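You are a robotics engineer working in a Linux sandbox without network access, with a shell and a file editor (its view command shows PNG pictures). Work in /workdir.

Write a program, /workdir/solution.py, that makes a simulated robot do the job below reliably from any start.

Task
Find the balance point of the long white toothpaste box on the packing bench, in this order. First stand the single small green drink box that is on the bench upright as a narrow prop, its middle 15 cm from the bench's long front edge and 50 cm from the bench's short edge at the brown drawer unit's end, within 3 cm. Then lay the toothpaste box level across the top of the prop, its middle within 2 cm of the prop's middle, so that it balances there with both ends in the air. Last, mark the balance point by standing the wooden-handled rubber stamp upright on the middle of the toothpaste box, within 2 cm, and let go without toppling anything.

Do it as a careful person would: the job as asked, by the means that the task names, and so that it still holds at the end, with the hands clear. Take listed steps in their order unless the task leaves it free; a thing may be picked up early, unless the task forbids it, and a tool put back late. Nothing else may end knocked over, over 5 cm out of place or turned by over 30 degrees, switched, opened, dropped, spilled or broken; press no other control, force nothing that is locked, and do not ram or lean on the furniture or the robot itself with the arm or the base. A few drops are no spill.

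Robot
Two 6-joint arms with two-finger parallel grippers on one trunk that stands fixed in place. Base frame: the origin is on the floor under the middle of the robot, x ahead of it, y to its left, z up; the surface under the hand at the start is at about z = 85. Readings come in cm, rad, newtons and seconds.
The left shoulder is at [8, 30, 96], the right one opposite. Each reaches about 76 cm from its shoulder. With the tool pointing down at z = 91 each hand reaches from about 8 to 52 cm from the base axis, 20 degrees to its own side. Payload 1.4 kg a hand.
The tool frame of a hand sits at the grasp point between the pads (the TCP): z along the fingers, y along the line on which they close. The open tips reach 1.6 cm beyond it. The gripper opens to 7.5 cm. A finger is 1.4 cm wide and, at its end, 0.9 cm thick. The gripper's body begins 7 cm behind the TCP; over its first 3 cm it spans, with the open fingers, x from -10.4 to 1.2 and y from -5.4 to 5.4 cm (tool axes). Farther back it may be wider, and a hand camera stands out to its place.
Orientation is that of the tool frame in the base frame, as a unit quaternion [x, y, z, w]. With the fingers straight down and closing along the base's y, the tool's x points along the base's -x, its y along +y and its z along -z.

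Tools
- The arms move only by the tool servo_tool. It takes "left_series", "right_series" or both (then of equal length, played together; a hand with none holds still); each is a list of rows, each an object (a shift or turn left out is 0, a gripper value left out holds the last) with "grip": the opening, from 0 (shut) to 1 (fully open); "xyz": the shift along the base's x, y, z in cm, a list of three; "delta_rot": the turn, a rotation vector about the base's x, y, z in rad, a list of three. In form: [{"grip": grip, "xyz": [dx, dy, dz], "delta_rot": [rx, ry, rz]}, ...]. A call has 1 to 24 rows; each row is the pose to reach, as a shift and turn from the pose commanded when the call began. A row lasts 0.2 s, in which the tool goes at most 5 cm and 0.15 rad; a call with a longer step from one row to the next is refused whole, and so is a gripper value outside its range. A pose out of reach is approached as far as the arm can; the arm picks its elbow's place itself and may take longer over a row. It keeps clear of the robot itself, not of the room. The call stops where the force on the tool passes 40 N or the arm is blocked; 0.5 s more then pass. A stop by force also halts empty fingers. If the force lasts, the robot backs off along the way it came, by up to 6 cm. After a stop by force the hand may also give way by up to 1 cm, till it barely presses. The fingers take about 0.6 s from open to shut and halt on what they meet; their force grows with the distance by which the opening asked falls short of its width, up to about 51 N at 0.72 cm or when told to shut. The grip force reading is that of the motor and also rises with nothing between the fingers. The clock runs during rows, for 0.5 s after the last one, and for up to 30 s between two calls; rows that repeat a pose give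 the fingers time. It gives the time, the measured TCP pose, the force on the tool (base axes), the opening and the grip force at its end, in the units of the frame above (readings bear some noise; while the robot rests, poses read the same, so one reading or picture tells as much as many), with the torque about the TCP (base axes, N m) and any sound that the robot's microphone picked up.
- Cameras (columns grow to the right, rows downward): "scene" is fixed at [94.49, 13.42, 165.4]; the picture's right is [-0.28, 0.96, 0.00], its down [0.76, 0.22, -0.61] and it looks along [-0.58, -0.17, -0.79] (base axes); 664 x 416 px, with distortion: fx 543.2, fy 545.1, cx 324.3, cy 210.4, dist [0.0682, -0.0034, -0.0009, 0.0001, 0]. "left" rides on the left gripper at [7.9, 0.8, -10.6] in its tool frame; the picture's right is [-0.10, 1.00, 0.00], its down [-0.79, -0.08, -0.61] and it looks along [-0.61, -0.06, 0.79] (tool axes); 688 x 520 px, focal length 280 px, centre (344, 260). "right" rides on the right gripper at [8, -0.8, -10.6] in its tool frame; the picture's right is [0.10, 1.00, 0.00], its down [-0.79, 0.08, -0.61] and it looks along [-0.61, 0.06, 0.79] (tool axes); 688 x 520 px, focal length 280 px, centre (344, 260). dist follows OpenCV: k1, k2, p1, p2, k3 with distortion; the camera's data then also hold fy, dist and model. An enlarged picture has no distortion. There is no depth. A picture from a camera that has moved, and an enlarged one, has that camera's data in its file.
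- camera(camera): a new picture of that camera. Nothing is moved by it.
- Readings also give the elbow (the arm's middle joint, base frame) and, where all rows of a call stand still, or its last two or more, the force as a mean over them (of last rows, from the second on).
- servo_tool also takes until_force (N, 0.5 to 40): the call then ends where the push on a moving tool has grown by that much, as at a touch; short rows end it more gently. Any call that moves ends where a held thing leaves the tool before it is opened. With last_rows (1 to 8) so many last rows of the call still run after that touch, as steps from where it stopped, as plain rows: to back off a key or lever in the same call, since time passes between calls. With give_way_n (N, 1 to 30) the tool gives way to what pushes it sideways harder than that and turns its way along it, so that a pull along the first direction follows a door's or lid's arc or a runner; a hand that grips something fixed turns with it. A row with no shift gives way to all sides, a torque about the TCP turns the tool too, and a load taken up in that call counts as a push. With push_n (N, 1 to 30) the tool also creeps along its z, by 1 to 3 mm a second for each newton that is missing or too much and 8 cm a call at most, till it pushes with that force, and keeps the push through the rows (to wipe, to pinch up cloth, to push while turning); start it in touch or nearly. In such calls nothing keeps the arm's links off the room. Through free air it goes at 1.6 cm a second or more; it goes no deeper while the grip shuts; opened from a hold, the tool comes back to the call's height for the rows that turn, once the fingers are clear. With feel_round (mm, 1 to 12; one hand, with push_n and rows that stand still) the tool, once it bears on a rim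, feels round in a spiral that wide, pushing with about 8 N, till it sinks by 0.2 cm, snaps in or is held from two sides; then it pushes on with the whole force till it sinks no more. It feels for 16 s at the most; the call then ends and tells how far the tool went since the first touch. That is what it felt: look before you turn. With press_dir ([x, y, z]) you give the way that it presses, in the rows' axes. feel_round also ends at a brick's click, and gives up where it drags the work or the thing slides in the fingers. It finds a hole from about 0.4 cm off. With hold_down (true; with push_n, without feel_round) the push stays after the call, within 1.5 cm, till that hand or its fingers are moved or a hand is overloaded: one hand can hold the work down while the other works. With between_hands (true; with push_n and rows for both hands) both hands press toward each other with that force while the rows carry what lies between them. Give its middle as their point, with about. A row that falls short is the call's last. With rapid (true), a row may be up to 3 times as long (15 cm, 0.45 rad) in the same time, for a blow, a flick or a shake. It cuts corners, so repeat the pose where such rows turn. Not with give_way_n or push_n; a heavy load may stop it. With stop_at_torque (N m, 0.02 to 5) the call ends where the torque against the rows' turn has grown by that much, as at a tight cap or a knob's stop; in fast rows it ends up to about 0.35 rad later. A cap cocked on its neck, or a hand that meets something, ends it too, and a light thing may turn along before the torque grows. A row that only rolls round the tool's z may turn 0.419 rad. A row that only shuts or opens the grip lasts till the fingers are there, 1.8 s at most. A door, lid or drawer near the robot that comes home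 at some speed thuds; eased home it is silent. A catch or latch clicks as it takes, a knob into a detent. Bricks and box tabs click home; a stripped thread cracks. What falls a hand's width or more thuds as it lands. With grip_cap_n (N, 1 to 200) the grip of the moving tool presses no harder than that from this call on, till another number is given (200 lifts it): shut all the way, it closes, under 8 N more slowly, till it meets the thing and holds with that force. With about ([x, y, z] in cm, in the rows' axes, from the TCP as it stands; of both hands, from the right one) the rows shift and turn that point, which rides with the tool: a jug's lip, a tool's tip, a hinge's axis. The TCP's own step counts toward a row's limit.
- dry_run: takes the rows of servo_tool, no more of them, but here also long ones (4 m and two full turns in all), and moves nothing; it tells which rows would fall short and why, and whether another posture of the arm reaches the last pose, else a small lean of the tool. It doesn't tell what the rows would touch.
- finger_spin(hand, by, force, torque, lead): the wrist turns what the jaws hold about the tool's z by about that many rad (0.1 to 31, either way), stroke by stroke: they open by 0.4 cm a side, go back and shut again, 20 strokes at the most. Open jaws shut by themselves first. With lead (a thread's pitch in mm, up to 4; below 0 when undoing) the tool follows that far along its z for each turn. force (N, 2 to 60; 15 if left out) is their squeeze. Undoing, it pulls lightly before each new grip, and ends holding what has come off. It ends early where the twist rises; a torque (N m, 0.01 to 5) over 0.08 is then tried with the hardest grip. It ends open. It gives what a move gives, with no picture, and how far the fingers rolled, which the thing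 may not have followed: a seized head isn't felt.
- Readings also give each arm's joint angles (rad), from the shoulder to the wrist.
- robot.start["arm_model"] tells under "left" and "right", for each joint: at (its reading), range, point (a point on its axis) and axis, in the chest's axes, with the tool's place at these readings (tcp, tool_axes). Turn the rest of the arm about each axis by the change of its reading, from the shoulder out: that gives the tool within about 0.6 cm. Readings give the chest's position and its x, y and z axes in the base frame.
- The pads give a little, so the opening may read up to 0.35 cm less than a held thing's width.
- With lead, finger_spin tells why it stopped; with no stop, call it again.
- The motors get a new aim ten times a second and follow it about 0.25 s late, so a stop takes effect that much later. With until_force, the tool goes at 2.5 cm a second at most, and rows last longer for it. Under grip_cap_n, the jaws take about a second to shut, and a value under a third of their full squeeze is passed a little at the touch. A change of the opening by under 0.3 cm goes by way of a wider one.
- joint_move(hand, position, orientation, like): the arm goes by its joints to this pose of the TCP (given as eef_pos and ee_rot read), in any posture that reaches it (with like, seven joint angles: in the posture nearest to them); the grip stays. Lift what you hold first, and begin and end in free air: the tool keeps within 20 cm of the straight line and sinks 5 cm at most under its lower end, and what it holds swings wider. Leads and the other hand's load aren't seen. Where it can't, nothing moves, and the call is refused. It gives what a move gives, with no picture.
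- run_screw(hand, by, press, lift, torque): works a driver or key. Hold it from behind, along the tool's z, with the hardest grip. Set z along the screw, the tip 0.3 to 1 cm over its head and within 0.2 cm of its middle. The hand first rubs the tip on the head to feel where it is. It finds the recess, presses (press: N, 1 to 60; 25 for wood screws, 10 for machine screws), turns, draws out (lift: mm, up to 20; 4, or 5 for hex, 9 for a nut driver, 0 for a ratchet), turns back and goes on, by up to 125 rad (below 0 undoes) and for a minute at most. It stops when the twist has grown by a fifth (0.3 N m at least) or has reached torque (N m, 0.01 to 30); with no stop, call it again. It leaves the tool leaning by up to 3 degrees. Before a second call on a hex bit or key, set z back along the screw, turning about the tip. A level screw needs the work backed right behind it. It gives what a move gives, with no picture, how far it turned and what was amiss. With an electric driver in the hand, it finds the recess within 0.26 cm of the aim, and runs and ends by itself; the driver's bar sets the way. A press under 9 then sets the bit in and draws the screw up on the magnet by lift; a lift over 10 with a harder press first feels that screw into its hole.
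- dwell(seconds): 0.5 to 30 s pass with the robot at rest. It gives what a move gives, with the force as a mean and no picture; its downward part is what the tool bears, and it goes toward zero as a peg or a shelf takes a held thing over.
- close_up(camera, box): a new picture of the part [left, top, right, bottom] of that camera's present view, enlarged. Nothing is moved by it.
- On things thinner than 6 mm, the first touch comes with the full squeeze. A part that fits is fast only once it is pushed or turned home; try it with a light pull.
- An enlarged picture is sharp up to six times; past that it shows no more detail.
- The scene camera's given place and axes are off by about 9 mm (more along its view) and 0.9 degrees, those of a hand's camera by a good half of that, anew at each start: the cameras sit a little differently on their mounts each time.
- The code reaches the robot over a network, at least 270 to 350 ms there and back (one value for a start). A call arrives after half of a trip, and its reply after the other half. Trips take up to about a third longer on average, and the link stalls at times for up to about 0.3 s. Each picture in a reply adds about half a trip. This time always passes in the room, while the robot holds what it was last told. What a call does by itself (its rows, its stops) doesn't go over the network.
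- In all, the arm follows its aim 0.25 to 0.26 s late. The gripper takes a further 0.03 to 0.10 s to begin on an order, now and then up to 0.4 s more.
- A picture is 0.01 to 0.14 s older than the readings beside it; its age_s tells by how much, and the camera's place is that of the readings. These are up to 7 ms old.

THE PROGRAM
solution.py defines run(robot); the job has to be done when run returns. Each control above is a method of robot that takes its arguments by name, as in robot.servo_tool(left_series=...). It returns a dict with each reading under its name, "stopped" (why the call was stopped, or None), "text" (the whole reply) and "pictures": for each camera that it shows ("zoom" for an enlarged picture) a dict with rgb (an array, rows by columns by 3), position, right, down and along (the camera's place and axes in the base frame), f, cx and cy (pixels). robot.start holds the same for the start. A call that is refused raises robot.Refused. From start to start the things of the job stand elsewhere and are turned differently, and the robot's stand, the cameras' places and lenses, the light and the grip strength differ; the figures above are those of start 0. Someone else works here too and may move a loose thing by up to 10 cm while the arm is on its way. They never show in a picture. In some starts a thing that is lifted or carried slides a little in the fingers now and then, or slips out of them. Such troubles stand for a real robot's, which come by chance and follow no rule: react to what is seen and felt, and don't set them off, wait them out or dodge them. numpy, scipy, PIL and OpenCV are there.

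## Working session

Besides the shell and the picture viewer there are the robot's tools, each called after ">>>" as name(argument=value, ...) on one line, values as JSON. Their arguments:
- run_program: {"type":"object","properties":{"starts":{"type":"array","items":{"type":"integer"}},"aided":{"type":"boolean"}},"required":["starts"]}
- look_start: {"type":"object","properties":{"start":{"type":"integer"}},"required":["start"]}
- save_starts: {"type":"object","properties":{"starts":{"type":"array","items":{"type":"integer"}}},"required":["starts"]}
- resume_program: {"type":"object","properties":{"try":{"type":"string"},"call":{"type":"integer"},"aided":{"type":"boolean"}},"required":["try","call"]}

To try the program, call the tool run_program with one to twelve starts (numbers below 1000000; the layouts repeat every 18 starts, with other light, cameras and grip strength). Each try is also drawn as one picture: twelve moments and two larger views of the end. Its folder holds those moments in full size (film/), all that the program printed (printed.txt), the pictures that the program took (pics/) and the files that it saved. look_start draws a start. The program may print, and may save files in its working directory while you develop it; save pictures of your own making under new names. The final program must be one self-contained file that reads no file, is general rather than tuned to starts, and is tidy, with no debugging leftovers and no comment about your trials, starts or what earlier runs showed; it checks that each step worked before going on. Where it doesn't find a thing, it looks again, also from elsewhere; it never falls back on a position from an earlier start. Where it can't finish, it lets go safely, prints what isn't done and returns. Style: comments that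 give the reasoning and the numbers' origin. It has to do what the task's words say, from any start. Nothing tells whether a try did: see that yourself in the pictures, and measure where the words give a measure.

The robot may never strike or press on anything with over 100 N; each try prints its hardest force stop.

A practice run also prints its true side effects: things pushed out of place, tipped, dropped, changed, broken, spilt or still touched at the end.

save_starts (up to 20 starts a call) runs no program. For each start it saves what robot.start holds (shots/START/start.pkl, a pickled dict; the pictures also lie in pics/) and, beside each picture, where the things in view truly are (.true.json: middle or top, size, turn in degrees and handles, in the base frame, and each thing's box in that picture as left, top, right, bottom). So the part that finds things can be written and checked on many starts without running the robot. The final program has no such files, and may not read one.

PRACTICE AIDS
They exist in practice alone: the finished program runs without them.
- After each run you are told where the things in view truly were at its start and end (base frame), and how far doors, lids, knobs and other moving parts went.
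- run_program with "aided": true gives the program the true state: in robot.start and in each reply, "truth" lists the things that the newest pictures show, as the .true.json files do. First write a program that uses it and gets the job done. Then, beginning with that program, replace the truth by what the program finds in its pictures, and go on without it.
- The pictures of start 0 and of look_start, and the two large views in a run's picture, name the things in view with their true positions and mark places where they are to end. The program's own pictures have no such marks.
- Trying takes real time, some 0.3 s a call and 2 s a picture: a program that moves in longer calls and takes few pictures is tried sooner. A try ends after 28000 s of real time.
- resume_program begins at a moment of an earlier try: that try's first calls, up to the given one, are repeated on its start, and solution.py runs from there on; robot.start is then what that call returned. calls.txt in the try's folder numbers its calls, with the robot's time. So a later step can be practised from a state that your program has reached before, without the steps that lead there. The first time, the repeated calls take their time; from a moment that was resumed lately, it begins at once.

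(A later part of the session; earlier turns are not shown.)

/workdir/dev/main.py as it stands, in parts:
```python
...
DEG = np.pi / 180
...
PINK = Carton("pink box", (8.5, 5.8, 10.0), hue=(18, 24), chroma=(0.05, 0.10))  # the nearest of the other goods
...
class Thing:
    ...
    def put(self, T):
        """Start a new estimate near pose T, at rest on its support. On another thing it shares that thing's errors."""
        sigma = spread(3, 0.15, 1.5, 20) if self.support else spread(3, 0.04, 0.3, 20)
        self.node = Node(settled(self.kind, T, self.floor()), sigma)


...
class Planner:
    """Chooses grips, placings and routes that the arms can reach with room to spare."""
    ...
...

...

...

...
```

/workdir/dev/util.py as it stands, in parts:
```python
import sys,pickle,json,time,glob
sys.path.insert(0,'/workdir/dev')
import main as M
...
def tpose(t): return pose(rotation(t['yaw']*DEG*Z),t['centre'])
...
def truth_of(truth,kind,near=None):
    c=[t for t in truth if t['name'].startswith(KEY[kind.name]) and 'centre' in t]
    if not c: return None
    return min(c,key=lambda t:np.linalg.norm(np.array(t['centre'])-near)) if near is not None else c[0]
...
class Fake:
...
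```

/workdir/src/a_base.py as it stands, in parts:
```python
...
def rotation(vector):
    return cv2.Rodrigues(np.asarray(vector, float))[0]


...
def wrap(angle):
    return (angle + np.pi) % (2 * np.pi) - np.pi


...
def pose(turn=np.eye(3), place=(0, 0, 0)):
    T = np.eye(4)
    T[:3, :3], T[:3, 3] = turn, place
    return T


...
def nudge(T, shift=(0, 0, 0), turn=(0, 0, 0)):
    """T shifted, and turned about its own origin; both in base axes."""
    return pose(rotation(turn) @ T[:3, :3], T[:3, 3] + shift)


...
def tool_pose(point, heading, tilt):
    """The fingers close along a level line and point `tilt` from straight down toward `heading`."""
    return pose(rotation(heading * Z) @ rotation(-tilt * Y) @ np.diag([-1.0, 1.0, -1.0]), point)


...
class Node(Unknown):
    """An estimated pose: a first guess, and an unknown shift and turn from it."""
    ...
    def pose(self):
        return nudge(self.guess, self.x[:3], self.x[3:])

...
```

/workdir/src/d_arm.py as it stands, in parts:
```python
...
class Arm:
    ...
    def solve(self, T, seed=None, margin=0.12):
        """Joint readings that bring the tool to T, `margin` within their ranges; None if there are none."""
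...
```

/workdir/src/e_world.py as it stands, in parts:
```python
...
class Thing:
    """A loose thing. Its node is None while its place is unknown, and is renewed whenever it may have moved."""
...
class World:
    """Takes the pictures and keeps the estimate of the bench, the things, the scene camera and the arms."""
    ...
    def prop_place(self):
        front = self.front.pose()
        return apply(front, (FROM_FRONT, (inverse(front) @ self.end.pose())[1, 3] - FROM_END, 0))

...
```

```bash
    def obstacles(self, arm, but=()):
        front = self.world.front.pose() if self.world.front else pose(place=(20, 0, BENCH_Z))
        # The bench; its rear half is stocked with goods up to 12 cm tall, and its right end has a scale, a till and a crate.
        room = [Solid.box((80, 300, 10), (40, 0, -5)), Solid.box((40, 300, 12), (59, 0, 6)),
                Solid.box((40, 100, 6), (45, -80, 3))]
        other = [solid for a in self.world.arms.values() if a is not arm for solid in a.solids()]
        return [solid.at(front) for solid in room] + self.TRUNK + other + self.world.solids(but=[*but, arm.held])

    def gaps(self, arm, joints, obstacles, opening=OPEN, laden=False):
        """The room between the arm and each obstacle. The fingers are seen by their camera and need 8 mm less."""
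        T, fingers, hand, links = arm.skin(joints, opening)
        points = [fingers, hand, links] + ([apply(T @ arm.grasp, arm.held.kind.skin)] if laden else [])
        extra = np.concatenate([np.full(len(p), e) for p, e in zip(points, (0.8, 0, -arm.LINK / 2, 0))])
        return (distances(np.vstack(points), obstacles) + extra).min(1)

    def backed(self, tool):
        return tool @ pose(place=-self.BACK * Z)

    def stance_cost(self, arm, tool, obstacles):
        """The cost of taking or leaving a thing with the tool at this pose; infinite if that cannot be done."""
        joints, cost, seed = [], 0.0, None
        if tool[2, 2] > -0.25:      # with the fingers nearly level, the wrist would come down to the bench
            return np.inf
        for T in (tool, self.backed(tool), nudge(tool, self.LIFT * Z)):
            seed = arm.solve(T, seed)
            if seed is None:
                return np.inf
            joints.append(seed)
        gaps = np.min([self.gaps(arm, q, obstacles) for q in joints + [(joints[0] + joints[1]) / 2]], axis=0)
        if gaps.min() < self.NEAR:
            return np.inf
        return max(map(arm.strain, joints)) + 0.3 * np.sum(np.maximum(0, 3.5 - gaps) ** 2)

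    def picks(self, thing, T, but=()):
        """The ways to take a thing that rests at pose T, cheapest first, as (cost, arm, grasp, width)."""
        found, floor = [], T[2, 3] - thing.kind.drop(T)
        for arm in self.world.arms.values():
            obstacles = self.obstacles(arm, [*but, thing]) + [solid.at(T) for solid in thing.kind.solids]
            for (point, line, width), side in itertools.product(thing.kind.grips(T[:3, :3]), (-1, 1)):
                point, line = apply(T, point), side * T[:3, :3] @ line
                point[2] = max(point[2], floor + 2.4)       # the tips reach 1.6 cm beyond the TCP
                heading = np.arctan2(line[1], line[0]) - np.pi / 2
                for tilt in np.arange(-50, 61, 10) * DEG:
                    tool = tool_pose(point, heading, tilt)
                    found.append((self.stance_cost(arm, tool, obstacles), arm, inverse(tool) @ T, width))
        return sorted((pick for pick in found if pick[0] < np.inf), key=lambda pick: pick[0])

    def best(self, thing, T, goal, picks, but=(), enough=0.0):
        """The cheapest plan that joins one of the picks to the goal (or the first that costs less than `enough`)."""
        kind, best, known = thing.kind, None, {}
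        neighbours = self.world.solids(but=[*but, thing, goal.support])
        turns = [(cost, turn) for cost, turn in goal.turns(kind, T)
                 if distances(apply(goal.pose(kind, turn), kind.skin), neighbours).min() > self.NEAR]
        obstacles = {arm: self.obstacles(arm, [*but, thing]) for arm in self.world.arms.values()}
        for (pick_cost, arm, grasp, width), (turn_cost, turn) in itertools.product(picks, turns):
            if best and (best.cost < enough or pick_cost + turn_cost > best.cost):
                continue
            tool = goal.pose(kind, turn) @ inverse(grasp)
            key = arm, *(tool[:3] * [20, 20, 20, 2]).round().ravel()
            if key not in known:
                known[key] = self.stance_cost(arm, tool, obstacles[arm])
            cost = pick_cost + turn_cost + known[key]
            if cost < (best.cost if best else np.inf):
                best = Plan(cost, arm, thing, goal, grasp, width, turn)
        return best

    def plan(self, thing, goal):
        """A plan that brings the thing to its goal; failing that, one that clears the way or sets it down handier."""
        world = self.world
        load = [other for other in world.stack if other.node and other.support is thing]
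        if load:
            return self.plan_aside(world.stamp if world.stamp.support is load[0] else load[0])
        picks = self.picks(thing, thing.pose())
        plan = self.best(thing, thing.pose(), goal, picks)
        for other in world.stack[world.stack.index(thing) + 1:]:
            if not plan and other.node and self.best(thing, thing.pose(), goal, self.picks(thing, thing.pose(), [other]),
                                                     [other], np.inf):
                plan = self.plan_aside(other, away_from=thing)
        return plan or self.plan_aside(thing, picks, onward=goal)

    def free_spots(self, thing, near, away_from=None):
        """Spots on the front of the bench, clear of the other things and of the prop's place; nearest first."""
        world, radius = self.world, np.linalg.norm(thing.kind.size[:2]) / 2
        spots = apply(world.front.pose(), grid(np.arange(10, 24, 4), np.arange(-30, 38, 4), [0]))
        room = distances(spots + Z, world.solids(but=[thing])).min(0) - radius
        for place in [world.prop_place()] + ([away_from.pose()[:3, 3]] if away_from else []):
            room = np.minimum(room, np.linalg.norm((spots - place)[:, :2], axis=1) - radius - 10)
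        order = np.argsort(np.linalg.norm(spots - near, axis=1) - 3 * np.minimum(room, 8))
        return [spots[k] for k in order if room[k] > 2]

    def plan_aside(self, thing, picks=None, onward=None, away_from=None, T=None):
        """A plan that sets the thing down on a free spot; with `onward`, so that it can be brought to that goal from there."""
        T = thing.pose() if T is None else T
        picks = self.picks(thing, T) if picks is None else picks
        level = settled(thing.kind, T, 0)[:3, :3]
        for spot in self.free_spots(thing, T[:3, 3], away_from)[:24:4]:
            plain = [rotation(yaw * Z) @ level for yaw in np.arange(0, 360, 30) * DEG]
            if not onward:
                plan = self.best(thing, T, Goal(spot=spot.copy), picks) or self.best(thing, T, Goal(None, spot.copy, plain), picks)
                if plan:
                    return plan
                continue
            plans = []
            for turn in plain:
                plan = self.best(thing, T, Goal(None, spot.copy, [turn]), picks)
                there = plan and plan.goal.pose(thing.kind, turn)
                second = plan and self.best(thing, there, onward, self.picks(thing, there), enough=4)
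                if second:
                    plans.append(plan._replace(cost=plan.cost + second.cost))
            if plans:
                return min(plans, key=lambda plan: plan.cost)
        return None

    def route(self, arm, goal):
        """Joint vectors that lead to the goal's in straight lines with room to spare, over up to two points on the way."""
        obstacles, ends = self.obstacles(arm), [arm.joints, goal]

        def room(joints):
            return self.gaps(arm, joints, obstacles, arm.opening, bool(arm.held)).min()

        # The ends may be closer to things than the way between them; the room asked for grows with the distance from them.
        first, last = (arm.pose(joints) for joints in ends)
        tight = [(T[:3, 3], room(joints) - 0.3) for T, joints in zip((first, last), ends)]
        stops, half_turn = list(ends), rotvec(last[:3, :3] @ first[:3, :3].T) / 2
        for share, turn, height, back in itertools.product((0, 0.5, 1), range(3), (7, 12, 18, 24, 31), (0, 10)):
            place = first[:3, 3] + share * (last[:3, 3] - first[:3, 3]) - back * X
            place[2] = BENCH_Z + height
            joints = arm.solve(pose(rotation(turn * half_turn) @ first[:3, :3], place), (ends[0] + ends[1]) / 2, 0.08)
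            if joints is not None and room(joints) > self.FAR:
                stops.append(joints)
        poses, known = [arm.pose(joints) for joints in stops], {}

        def length(a, b):
            return np.dot(apart(poses[a], poses[b]), (1, 12)) + 3

        def clear(a, b):
            if (a, b) not in known:
                line = np.linspace(stops[a], stops[b], int(length(a, b) / 2) + 2)[1:]
                known[a, b] = all(room(q) > min(self.FAR, *(r + 0.12 * np.linalg.norm(arm.pose(q)[:3, 3] - p) for p, r in tight))
                                  for q in line[np.argsort(abs(np.linspace(-1, 1, len(line))))])
            return known[a, b]

        lengths = np.array([[length(a, b) for b in range(len(stops))] for a in range(len(stops))])
        ways = [(0, *between, 1) for n in range(3) for between in itertools.permutations(range(2, len(stops)), n)]
        for way in sorted(ways, key=lambda way: lengths[way[:-1], way[1:]].sum()):
            if all(known.get(leg, True) for leg in zip(way, way[1:])) and all(clear(*leg) for leg in zip(way, way[1:])):
                return [stops[k] for k in way[1:]]
        raise Setback(f"no clear way for the {arm.hand} arm")

E
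cat > dev/t_plan.py <<'E'
from util import *
for s in [int(a) for a in sys.argv[1:]]:
    st=pickle.load(open(f'shots/{s}/start.pkl','rb'))
    th=[t for c in ('scene','left','right') for t in json.load(open(f'shots/{s}/pics/000_{c}.true.json'))['things']]
    w=World(Fake(st)); P=Planner(w)
    fr,en=FE[s%18]; w.front=Node(pose(place=(fr,0,85)),np.ones(6)); w.end=Node(pose(place=(fr+15,en,85)),np.ones(6))
    for t in w.stack:
        tt=truth_of(th,t.kind)
        t.put(tpose(tt))
    for y,x in ((en-33,35.5),(en-49,37)):
        g=Thing(PINK); tt=truth_of(th,PINK,np.array([fr+x,y,90])); g.put(tpose(tt)); w.goods.append(g)
    home={}
    for a in w.arms.values(): a.joints=home[a]=a.solve(tool_pose((38,34*a.side,109),-38*DEG*a.side,47*DEG))
    goals=[Goal(spot=w.prop_place),Goal(w.drink),Goal(w.paste)]
    k=0
    for rounds in range(6):
        if k==3: break
        t0=time.time(); p=P.plan(w.stack[k],goals[k]); t1=time.time()
        if not p: print(s,w.stack[k].kind.name,'NO PLAN'); break
        a=p.arm; T0=p.thing.pose()@inverse(p.grasp); T1=p.goal.pose(p.thing.kind,p.turn)@inverse(p.grasp)
        d=lambda T:'(%.0f %.0f) h%4.0f t%3.0f'%(T[0,3],T[1,3],np.degrees(np.arctan2(-T[0,1],T[1,1])),np.degrees(np.arctan2(-T[2,0]*-1,-T[2,2]))*-1)
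        rs=[]
        try:
            rs.append(len(P.route(a,a.solve(P.backed(T0)))))
            a.joints=a.solve(nudge(T0,3.5*Z)); a.held=p.thing; a.grasp=p.grasp; a.opening=p.width
            rs.append(len(P.route(a,a.solve(nudge(T1,3.5*Z)))))
            a.held=None; a.opening=7.5; p.thing.support=p.goal.support; p.thing.put(p.goal.pose(p.thing.kind,p.turn)); a.joints=a.solve(P.backed(T1))
            rs.append(len(P.route(a,home[a])))
        except Setback as e: rs.append(str(e)); a.held=None; a.opening=7.5; p.thing.support=p.goal.support; p.thing.put(p.goal.pose(p.thing.kind,p.turn))
        a.joints=home[a]
        print('%2d %-6s %-5s %s c%.1f w%.1f %s -> %s %s %.1fs %.1fs'%(s,p.thing.kind.name[:6],a.hand,'' if p.goal is goals[k] else 'ASIDE',p.cost,p.width,d(T0),d(T1),rs,t1-t0,time.time()-t1),flush=True)
        k+= p.goal is goals[k]
E
cat >> dev/util.py <<'E'
FE=[(35,49),(30,54),(35,49),(35,54),(35,49),(30,54),(30,54),(35,49),(30,59),(35,59),(30,59),(30,54),(35,49),(30,59),(30,59),(30,49),(30,59),(35,49)]
E
sed -i 's/s.view/s.lens/' dev/util.py; dev/build.sh; export OMP_NUM_THREADS=1 OPENBLAS_NUM_THREADS=1; (python3 dev/t_plan.py 0 1 2 3 4 5 6 7 8 > /tmp/a.txt 2>&1 & python3 dev/t_plan.py 9 10 11 12 13 14 15 16 17 > /tmp/b.txt 2>&1; wait); cat /tmp/a.txt /tmp/b.txt
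```

```text
 0 drink  right  c1.7 w4.0 (61 -2) h   4 t 60 -> (50 -1) h  49 t 60 [1, 1, 1] 1.1s 1.9s
 0 toothp left   c3.8 w4.2 (56 14) h   4 t 40 -> (50 -1) h -41 t 40 [1, 2, 1] 0.8s 1.7s
 0 stamp  right  c0.6 w3.0 (50 -17) h -30 t 50 -> (50 -1) h  45 t 50 [1, 2, 1] 4.2s 1.8s
 1 drink  right  c1.7 w4.0 (57 2) h  43 t 60 -> (45 4) h  13 t 60 [1, 1, 2] 0.8s 1.9s
 1 toothp left   c2.5 w4.2 (52 21) h -46 t 40 -> (45 4) h  -1 t 40 [1, 3, 1] 0.6s 1.7s
 1 stamp  right  c0.3 w3.0 (48 -16) h  49 t 50 -> (45 4) h  49 t 50 [1, 2, 1] 3.9s 2.1s
 2 drink  right  c1.7 w4.0 (63 -17) h -13 t 60 -> (50 -1) h  17 t 60 [1, 1, 2] 1.0s 2.4s
 2 toothp left   c3.7 w4.2 (55 14) h -18 t 40 -> (50 -1) h -18 t 40 [1, 2, 1] 1.1s 1.8s
 2 stamp  right  c0.9 w3.0 (43 -25) h  54 t 50 -> (50 -1) h  24 t 50 [1, 2, 1] 4.2s 1.8s
 3 drink  right  c1.7 w4.0 (64 -9) h  52 t 60 -> (50 4) h  37 t 60 [1, 1, 1] 0.8s 1.8s
 3 toothp left   c3.9 w4.2 (57 20) h -69 t 40 -> (50 4) h  -9 t 40 [1, 3, 1] 0.7s 1.9s
 3 stamp  left   c0.7 w3.0 (46 -22) h -44 t 60 -> (50 4) h -14 t 60 [2, 2, 1] 4.8s 2.4s
 4 drink  right  c1.7 w4.0 (62 -8) h  56 t 60 -> (50 -1) h  11 t 60 [1, 2, 2] 0.8s 1.9s
 4 toothp left   c3.8 w4.2 (55 12) h  18 t 40 -> (50 -1) h -12 t 40 [1, 3, 1] 0.7s 1.8s
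 4 stamp  left   c0.1 w3.0 (43 -13) h -22 t 60 -> (50 -1) h -22 t 60 [2, 2, 1] 3.9s 2.4s
 5 drink  right  c1.7 w4.0 (55 -3) h  59 t 60 -> (45 4) h  14 t 60 [1, 2, 2] 0.9s 1.7s
 5 toothp left   c2.7 w4.2 (51 21) h -62 t 40 -> (45 4) h  -2 t 40 [1, 2, 1] 0.5s 1.6s
 5 stamp  left   c0.7 w3.0 (36 -12) h -44 t 50 -> (45 4) h -14 t 50 [3, 2, 1] 4.4s 2.7s
 6 drink  right  c1.6 w4.0 (54 -16) h  -1 t 40 -> (45 4) h  44 t 40 [2, 1, 1] 0.8s 1.9s
 6 toothp left   c3.5 w4.2 (51 20) h -32 t 40 -> (45 4) h -47 t 40 [1, 2, 1] 0.7s 1.6s
 6 stamp  left   c0.2 w3.0 (43 -18) h -66 t 50 -> (45 4) h -21 t 50 [2, 2, 1] 3.7s 2.5s
 7 drink  right  c1.9 w5.3 (59 -22) h  33 t 50 -> (50 -1) h  33 t 50 [1, 1, 1] 1.0s 1.6s
 7 toothp left   c2.6 w4.2 (52 17) h  -8 t 40 -> (50 -1) h -53 t 40 [1, 2, 1] 0.8s 1.6s
 7 stamp  right  c0.8 w3.0 (43 -25) h -41 t 50 -> (50 -1) h  19 t 50 [1, 2, 1] 4.1s 1.8s
 8 drink  right  c1.6 w4.0 (56 -7) h  22 t 40 -> (45 9) h  37 t 40 [1, 1, 2] 1.0s 1.8s
 8 toothp left   c3.3 w4.2 (54 25) h -60 t 40 -> (45 9) h  15 t 40 [1, 3, 2] 0.6s 1.8s
 8 stamp  left   c0.9 w3.0 (38 -2) h   1 t 60 -> (45 9) h   1 t 60 [2, 2, 1] 4.1s 2.1s
 9 drink  right  c1.6 w4.0 (60 -11) h  44 t 60 -> (50 9) h  44 t 60 [1, 2, 1] 1.5s 1.9s
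 9 toothp left   c5.1 w4.2 (55 24) h  43 t 30 -> (50 9) h -32 t 30 [1, 2, 1] 0.6s 1.6s
 9 stamp  left   c0.1 w3.0 (51 -10) h -22 t 50 -> (50 9) h -37 t 50 [2, 3, 1] 4.4s 2.5s
10 drink  left   c1.6 w4.0 (53 3) h  -6 t 40 -> (45 9) h -21 t 40 [2, 1, 2] 1.0s 2.4s
10 toothp left   c2.8 w4.2 (46 25) h  45 t 30 -> (45 9) h -30 t 30 [1, 2, 1] 0.5s 1.8s
10 stamp  left   c0.1 w3.0 (42 -10) h -49 t 50 -> (45 9) h -19 t 50 [2, 2, 1] 3.7s 2.3s
11 drink  right  c1.7 w4.0 (54 -12) h  62 t 40 -> (45 4) h  47 t 40 [1, 1, 1] 1.3s 1.8s
11 toothp left   c3.8 w4.2 (50 17) h  -4 t 40 -> (45 4) h -49 t 40 [1, 2, 1] 0.9s 1.8s
11 stamp  left   c0.1 w3.0 (33 -15) h -40 t 50 -> (45 4) h -40 t 50 [2, 2, 1] 4.1s 2.6s
12 drink  right  c1.8 w4.0 (60 -10) h   3 t 50 -> (50 -1) h  33 t 50 [1, 1, 1] 0.8s 2.0s
12 toothp left   c4.1 w4.2 (52 14) h -60 t 40 -> (50 -1) h -45 t 40 [1, 2, 1] 1.1s 2.0s
12 stamp  left   c0.6 w3.0 (38 -16) h -45 t 60 -> (50 -1) h  -0 t 60 [2, 2, 1] 5.6s 3.0s
13 drink  right  c1.7 w4.0 (56 2) h  24 t 60 -> (45 9) h   9 t 60 [1, 2, 2] 1.1s 2.4s
13 toothp left   c2.4 w4.2 (51 27) h  26 t 40 -> (45 9) h  -4 t 40 [1, 3, 1] 0.5s 1.7s
13 stamp  right  c0.7 w3.0 (35 -2) h  -3 t 60 -> (45 9) h  42 t 60 [2, 2, 1] 4.2s 1.9s
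14 drink  left   c2.2 w5.3 (54 4) h   7 t 50 -> (45 9) h -53 t 50 [2, 1, 1] 0.8s 1.7s
14 toothp left   c3.7 w4.2 (48 26) h -71 t 40 -> (45 9) h  19 t 40 [1, 2, 2] 0.8s 1.5s
14 stamp  right  c1.0 w3.0 (41 -2) h  74 t 60 -> (45 9) h  59 t 60 [1, 3, 1] 3.4s 1.5s
15 drink  right  c1.6 w4.0 (53 -4) h  43 t 40 -> (45 -1) h  43 t 40 [1, 1, 1] 0.8s 1.5s
15 toothp left  ASIDE c9.1 w4.2 (48 12) h  40 t 20 -> (44 26) h -50 t 20 [1, 2, 1] 9.5s 1.4s
15 toothp left   c3.7 w4.2 (44 26) h -50 t 40 -> (45 -1) h -50 t 40 [1, 2, 1] 1.1s 1.7s
15 stamp  right  c0.6 w3.0 (42 -10) h  51 t 50 -> (45 -1) h  51 t 50 [1, 2, 1] 3.4s 1.6s
16 drink  right  c1.9 w5.3 (60 -5) h  35 t 60 -> (45 9) h  20 t 60 [1, 2, 2] 1.2s 2.0s
16 toothpaste box NO PLAN
17 drink  right  c1.8 w5.3 (59 -19) h  15 t 50 -> (50 -1) h  30 t 50 [1, 2, 1] 0.9s 1.8s
17 toothp left  ASIDE c9.6 w4.2 (55 15) h  50 t 30 -> (49 26) h  20 t 30 [1, 1, 1] 3.4s 1.6s
17 toothp left   c2.7 w4.2 (49 26) h  20 t 40 -> (50 -1) h -55 t 40 [1, 2, 1] 0.8s 1.7s
17 stamp  right  c0.4 w3.0 (48 -12) h  58 t 50 -> (50 -1) h  28 t 50 [1, 2, 1] 3.4s 1.7s
```

```bash
cd /workdir && export OMP_NUM_THREADS=1 OPENBLAS_NUM_THREADS=1; cat > /tmp/t.py <<'E'
import sys; sys.path.insert(0,'/workdir/dev')
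from util import *
for s in (15,16,17):
    st=pickle.load(open(f'shots/{s}/start.pkl','rb'))
    th=[t for c in ('scene','left','right') for t in json.load(open(f'shots/{s}/pics/000_{c}.true.json'))['things']]
    w=World(Fake(st)); P=Planner(w)
    fr,en=FE[s%18]; w.front=Node(pose(place=(fr,0,85)),np.ones(6)); w.end=Node(pose(place=(fr+15,en,85)),np.ones(6))
    for t in w.stack:
        tt=truth_of(th,t.kind); t.put(tpose(tt)); print(tt['name'],tt['centre'],tt['yaw'])
    for y,x in ((en-33,35.5),(en-49,37)):
        g=Thing(PINK); tt=truth_of(th,PINK,np.array([fr+x,y,90])); g.put(tpose(tt)); w.goods.append(g)
    for a in w.arms.values(): a.joints=a.solve(tool_pose((38,34*a.side,109),-38*DEG*a.side,47*DEG))
    w.drink.put(pose(rotation(20*DEG*Z),w.prop_place()+6*Z))
    T=w.paste.pose(); yaw=np.arctan2(T[1,0],T[0,0])
    for a in w.arms.values():
        ob=P.obstacles(a)
        for h in (yaw,yaw+np.pi):
            for t in range(-50,61,10):
                tool=tool_pose(np.r_[T[:2,3],87.4],h,t*DEG); q=a.solve(tool)
                if q is not None:
                    g=P.gaps(a,q,ob); print(s,a.hand,round(wrap(h)/DEG),t,q,'gap %.1f'%g.min(),g.argmin(),len(ob),a.solve(P.backed(tool),q) is not None,a.solve(nudge(tool,3.5*Z),q) is not None)
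E
python3 /tmp/t.py
```

```text
barley tea drink box [52.5, -4.4, 91.2] -137.0
toothpaste box [47.5, 12.1, 86.9] -140.0
rubber stamp [41.5, -9.5, 88.9] -69.0
15 left -140 -50 [ 0.76  0.69  1.72  0.59  2.44 -1.75] gap -1.4 16 23 True True
15 left -140 -40 [ 0.72  0.65  1.68  0.69  2.26 -1.77] gap -2.7 16 23 True True
15 left -140 -30 [ 0.67  0.62  1.62  0.79  2.08 -1.8 ] gap -1.9 16 23 True True
15 left -140 -20 [ 0.62  0.62  1.54  0.89  1.91 -1.84] gap -0.8 16 23 True True
15 left -140 -10 [ 0.56  0.64  1.44  1.    1.74 -1.89] gap -0.1 16 23 True True
15 left 40 0 [0.32 0.87 1.01 1.27 1.57 1.02] gap 1.6 0 23 False True
15 left 40 10 [0.38 0.76 1.18 1.12 1.72 1.07] gap 1.5 0 23 True True
15 left 40 20 [0.44 0.68 1.32 0.99 1.89 1.11] gap 1.5 0 23 True True
15 left 40 30 [0.5  0.62 1.44 0.87 2.06 1.15] gap 1.5 0 23 True True
15 left 40 40 [0.56 0.59 1.54 0.76 2.23 1.17] gap 1.0 16 23 True True
15 left 40 50 [0.62 0.57 1.63 0.65 2.41 1.19] gap -0.1 16 23 True True
15 left 40 60 [0.68 0.58 1.71 0.53 2.59 1.19] gap -1.8 0 23 True True
15 right 40 30 [0.8  1.14 0.55 0.94 1.62 0.09] gap 1.5 0 23 True False
15 right 40 40 [0.81 0.87 1.11 0.46 1.64 0.08] gap 1.4 16 23 True True
15 right 40 50 [0.81 0.75 1.43 0.09 1.66 0.07] gap 0.7 0 23 True True
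15 right 40 60 [ 0.82  0.7   1.65 -0.25  1.67  0.06] gap -1.8 0 23 True True
barley tea drink box [59.8, -5.3, 91.2] 125.0
toothpaste box [51.9, 25.2, 86.9] 62.0
rubber stamp [37.1, -2.9, 88.9] 10.0
16 left 62 0 [0.02 0.9  0.95 1.29 1.57 1.1 ] gap 1.3 21 23 False False
16 left 62 10 [0.08 0.81 1.1  1.17 1.73 1.15] gap 1.1 21 23 False True
16 left 62 20 [0.14 0.73 1.23 1.06 1.9  1.2 ] gap 0.7 16 23 True True
16 left 62 30 [0.2  0.69 1.33 0.96 2.07 1.24] gap -0.3 16 23 True True
16 left 62 40 [0.26 0.66 1.42 0.87 2.25 1.27] gap -1.0 16 23 True True
16 left 62 50 [0.32 0.65 1.49 0.8  2.43 1.31] gap -1.3 16 23 True True
16 left 62 60 [0.37 0.67 1.55 0.72 2.61 1.34] gap -1.8 0 23 True True
16 left -118 -50 [ 0.45  0.78  1.55  0.76  2.44 -1.63] gap -4.5 16 23 True True
16 left -118 -40 [ 0.41  0.73  1.53  0.82  2.27 -1.67] gap -3.2 16 23 True True
16 left -118 -30 [ 0.37  0.7   1.48  0.89  2.09 -1.71] gap -2.1 16 23 True True
16 left -118 -20 [ 0.32  0.69  1.42  0.97  1.91 -1.75] gap -0.6 16 23 True True
16 left -118 -10 [ 0.26  0.7   1.34  1.06  1.74 -1.81] gap 1.1 16 23 True True
16 left -118 0 [ 0.2   0.74  1.24  1.17  1.57 -1.86] gap 1.6 0 23 False True
16 left -118 10 [ 0.13  0.8   1.11  1.29  1.41 -1.93] gap 1.5 0 23 False False
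barley tea drink box [59.2, -19.0, 91.2] 105.0
toothpaste box [54.7, 15.0, 86.9] -130.0
rubber stamp [48.4, -12.5, 88.9] 148.0
17 left -130 -50 [ 0.61  0.93  1.28  0.82  2.44 -1.71] gap -4.1 16 23 True True
17 left -130 -40 [ 0.58  0.89  1.23  0.91  2.26 -1.73] gap -3.2 16 23 True True
17 left -130 -30 [ 0.54  0.88  1.17  1.    2.09 -1.76] gap -2.0 16 23 True True
17 left -130 -20 [ 0.49  0.89  1.07  1.11  1.91 -1.79] gap -0.3 16 23 True True
17 left -130 -10 [ 0.44  0.92  0.95  1.23  1.74 -1.84] gap 0.4 16 23 False True
17 left -130 0 [ 0.38  1.    0.77  1.38  1.57 -1.89] gap 1.2 16 23 False False
17 left 50 20 [0.33 1.   0.75 1.26 1.9  1.18] gap 1.5 0 23 False False
17 left 50 30 [0.38 0.91 0.93 1.12 2.07 1.21] gap 1.5 0 23 True True
17 left 50 40 [0.44 0.86 1.07 1.   2.24 1.24] gap 1.3 16 23 True True
17 left 50 50 [0.49 0.83 1.18 0.88 2.42 1.25] gap -0.0 16 23 True True
17 left 50 60 [0.54 0.83 1.28 0.77 2.6  1.26] gap -1.8 0 23 True True
17 right 50 50 [ 0.72  1.11  0.76  0.41  1.46 -0.1 ] gap 0.7 0 23 True True
17 right 50 60 [ 0.72  0.97  1.15 -0.02  1.44 -0.08] gap -1.8 0 23 True True
```

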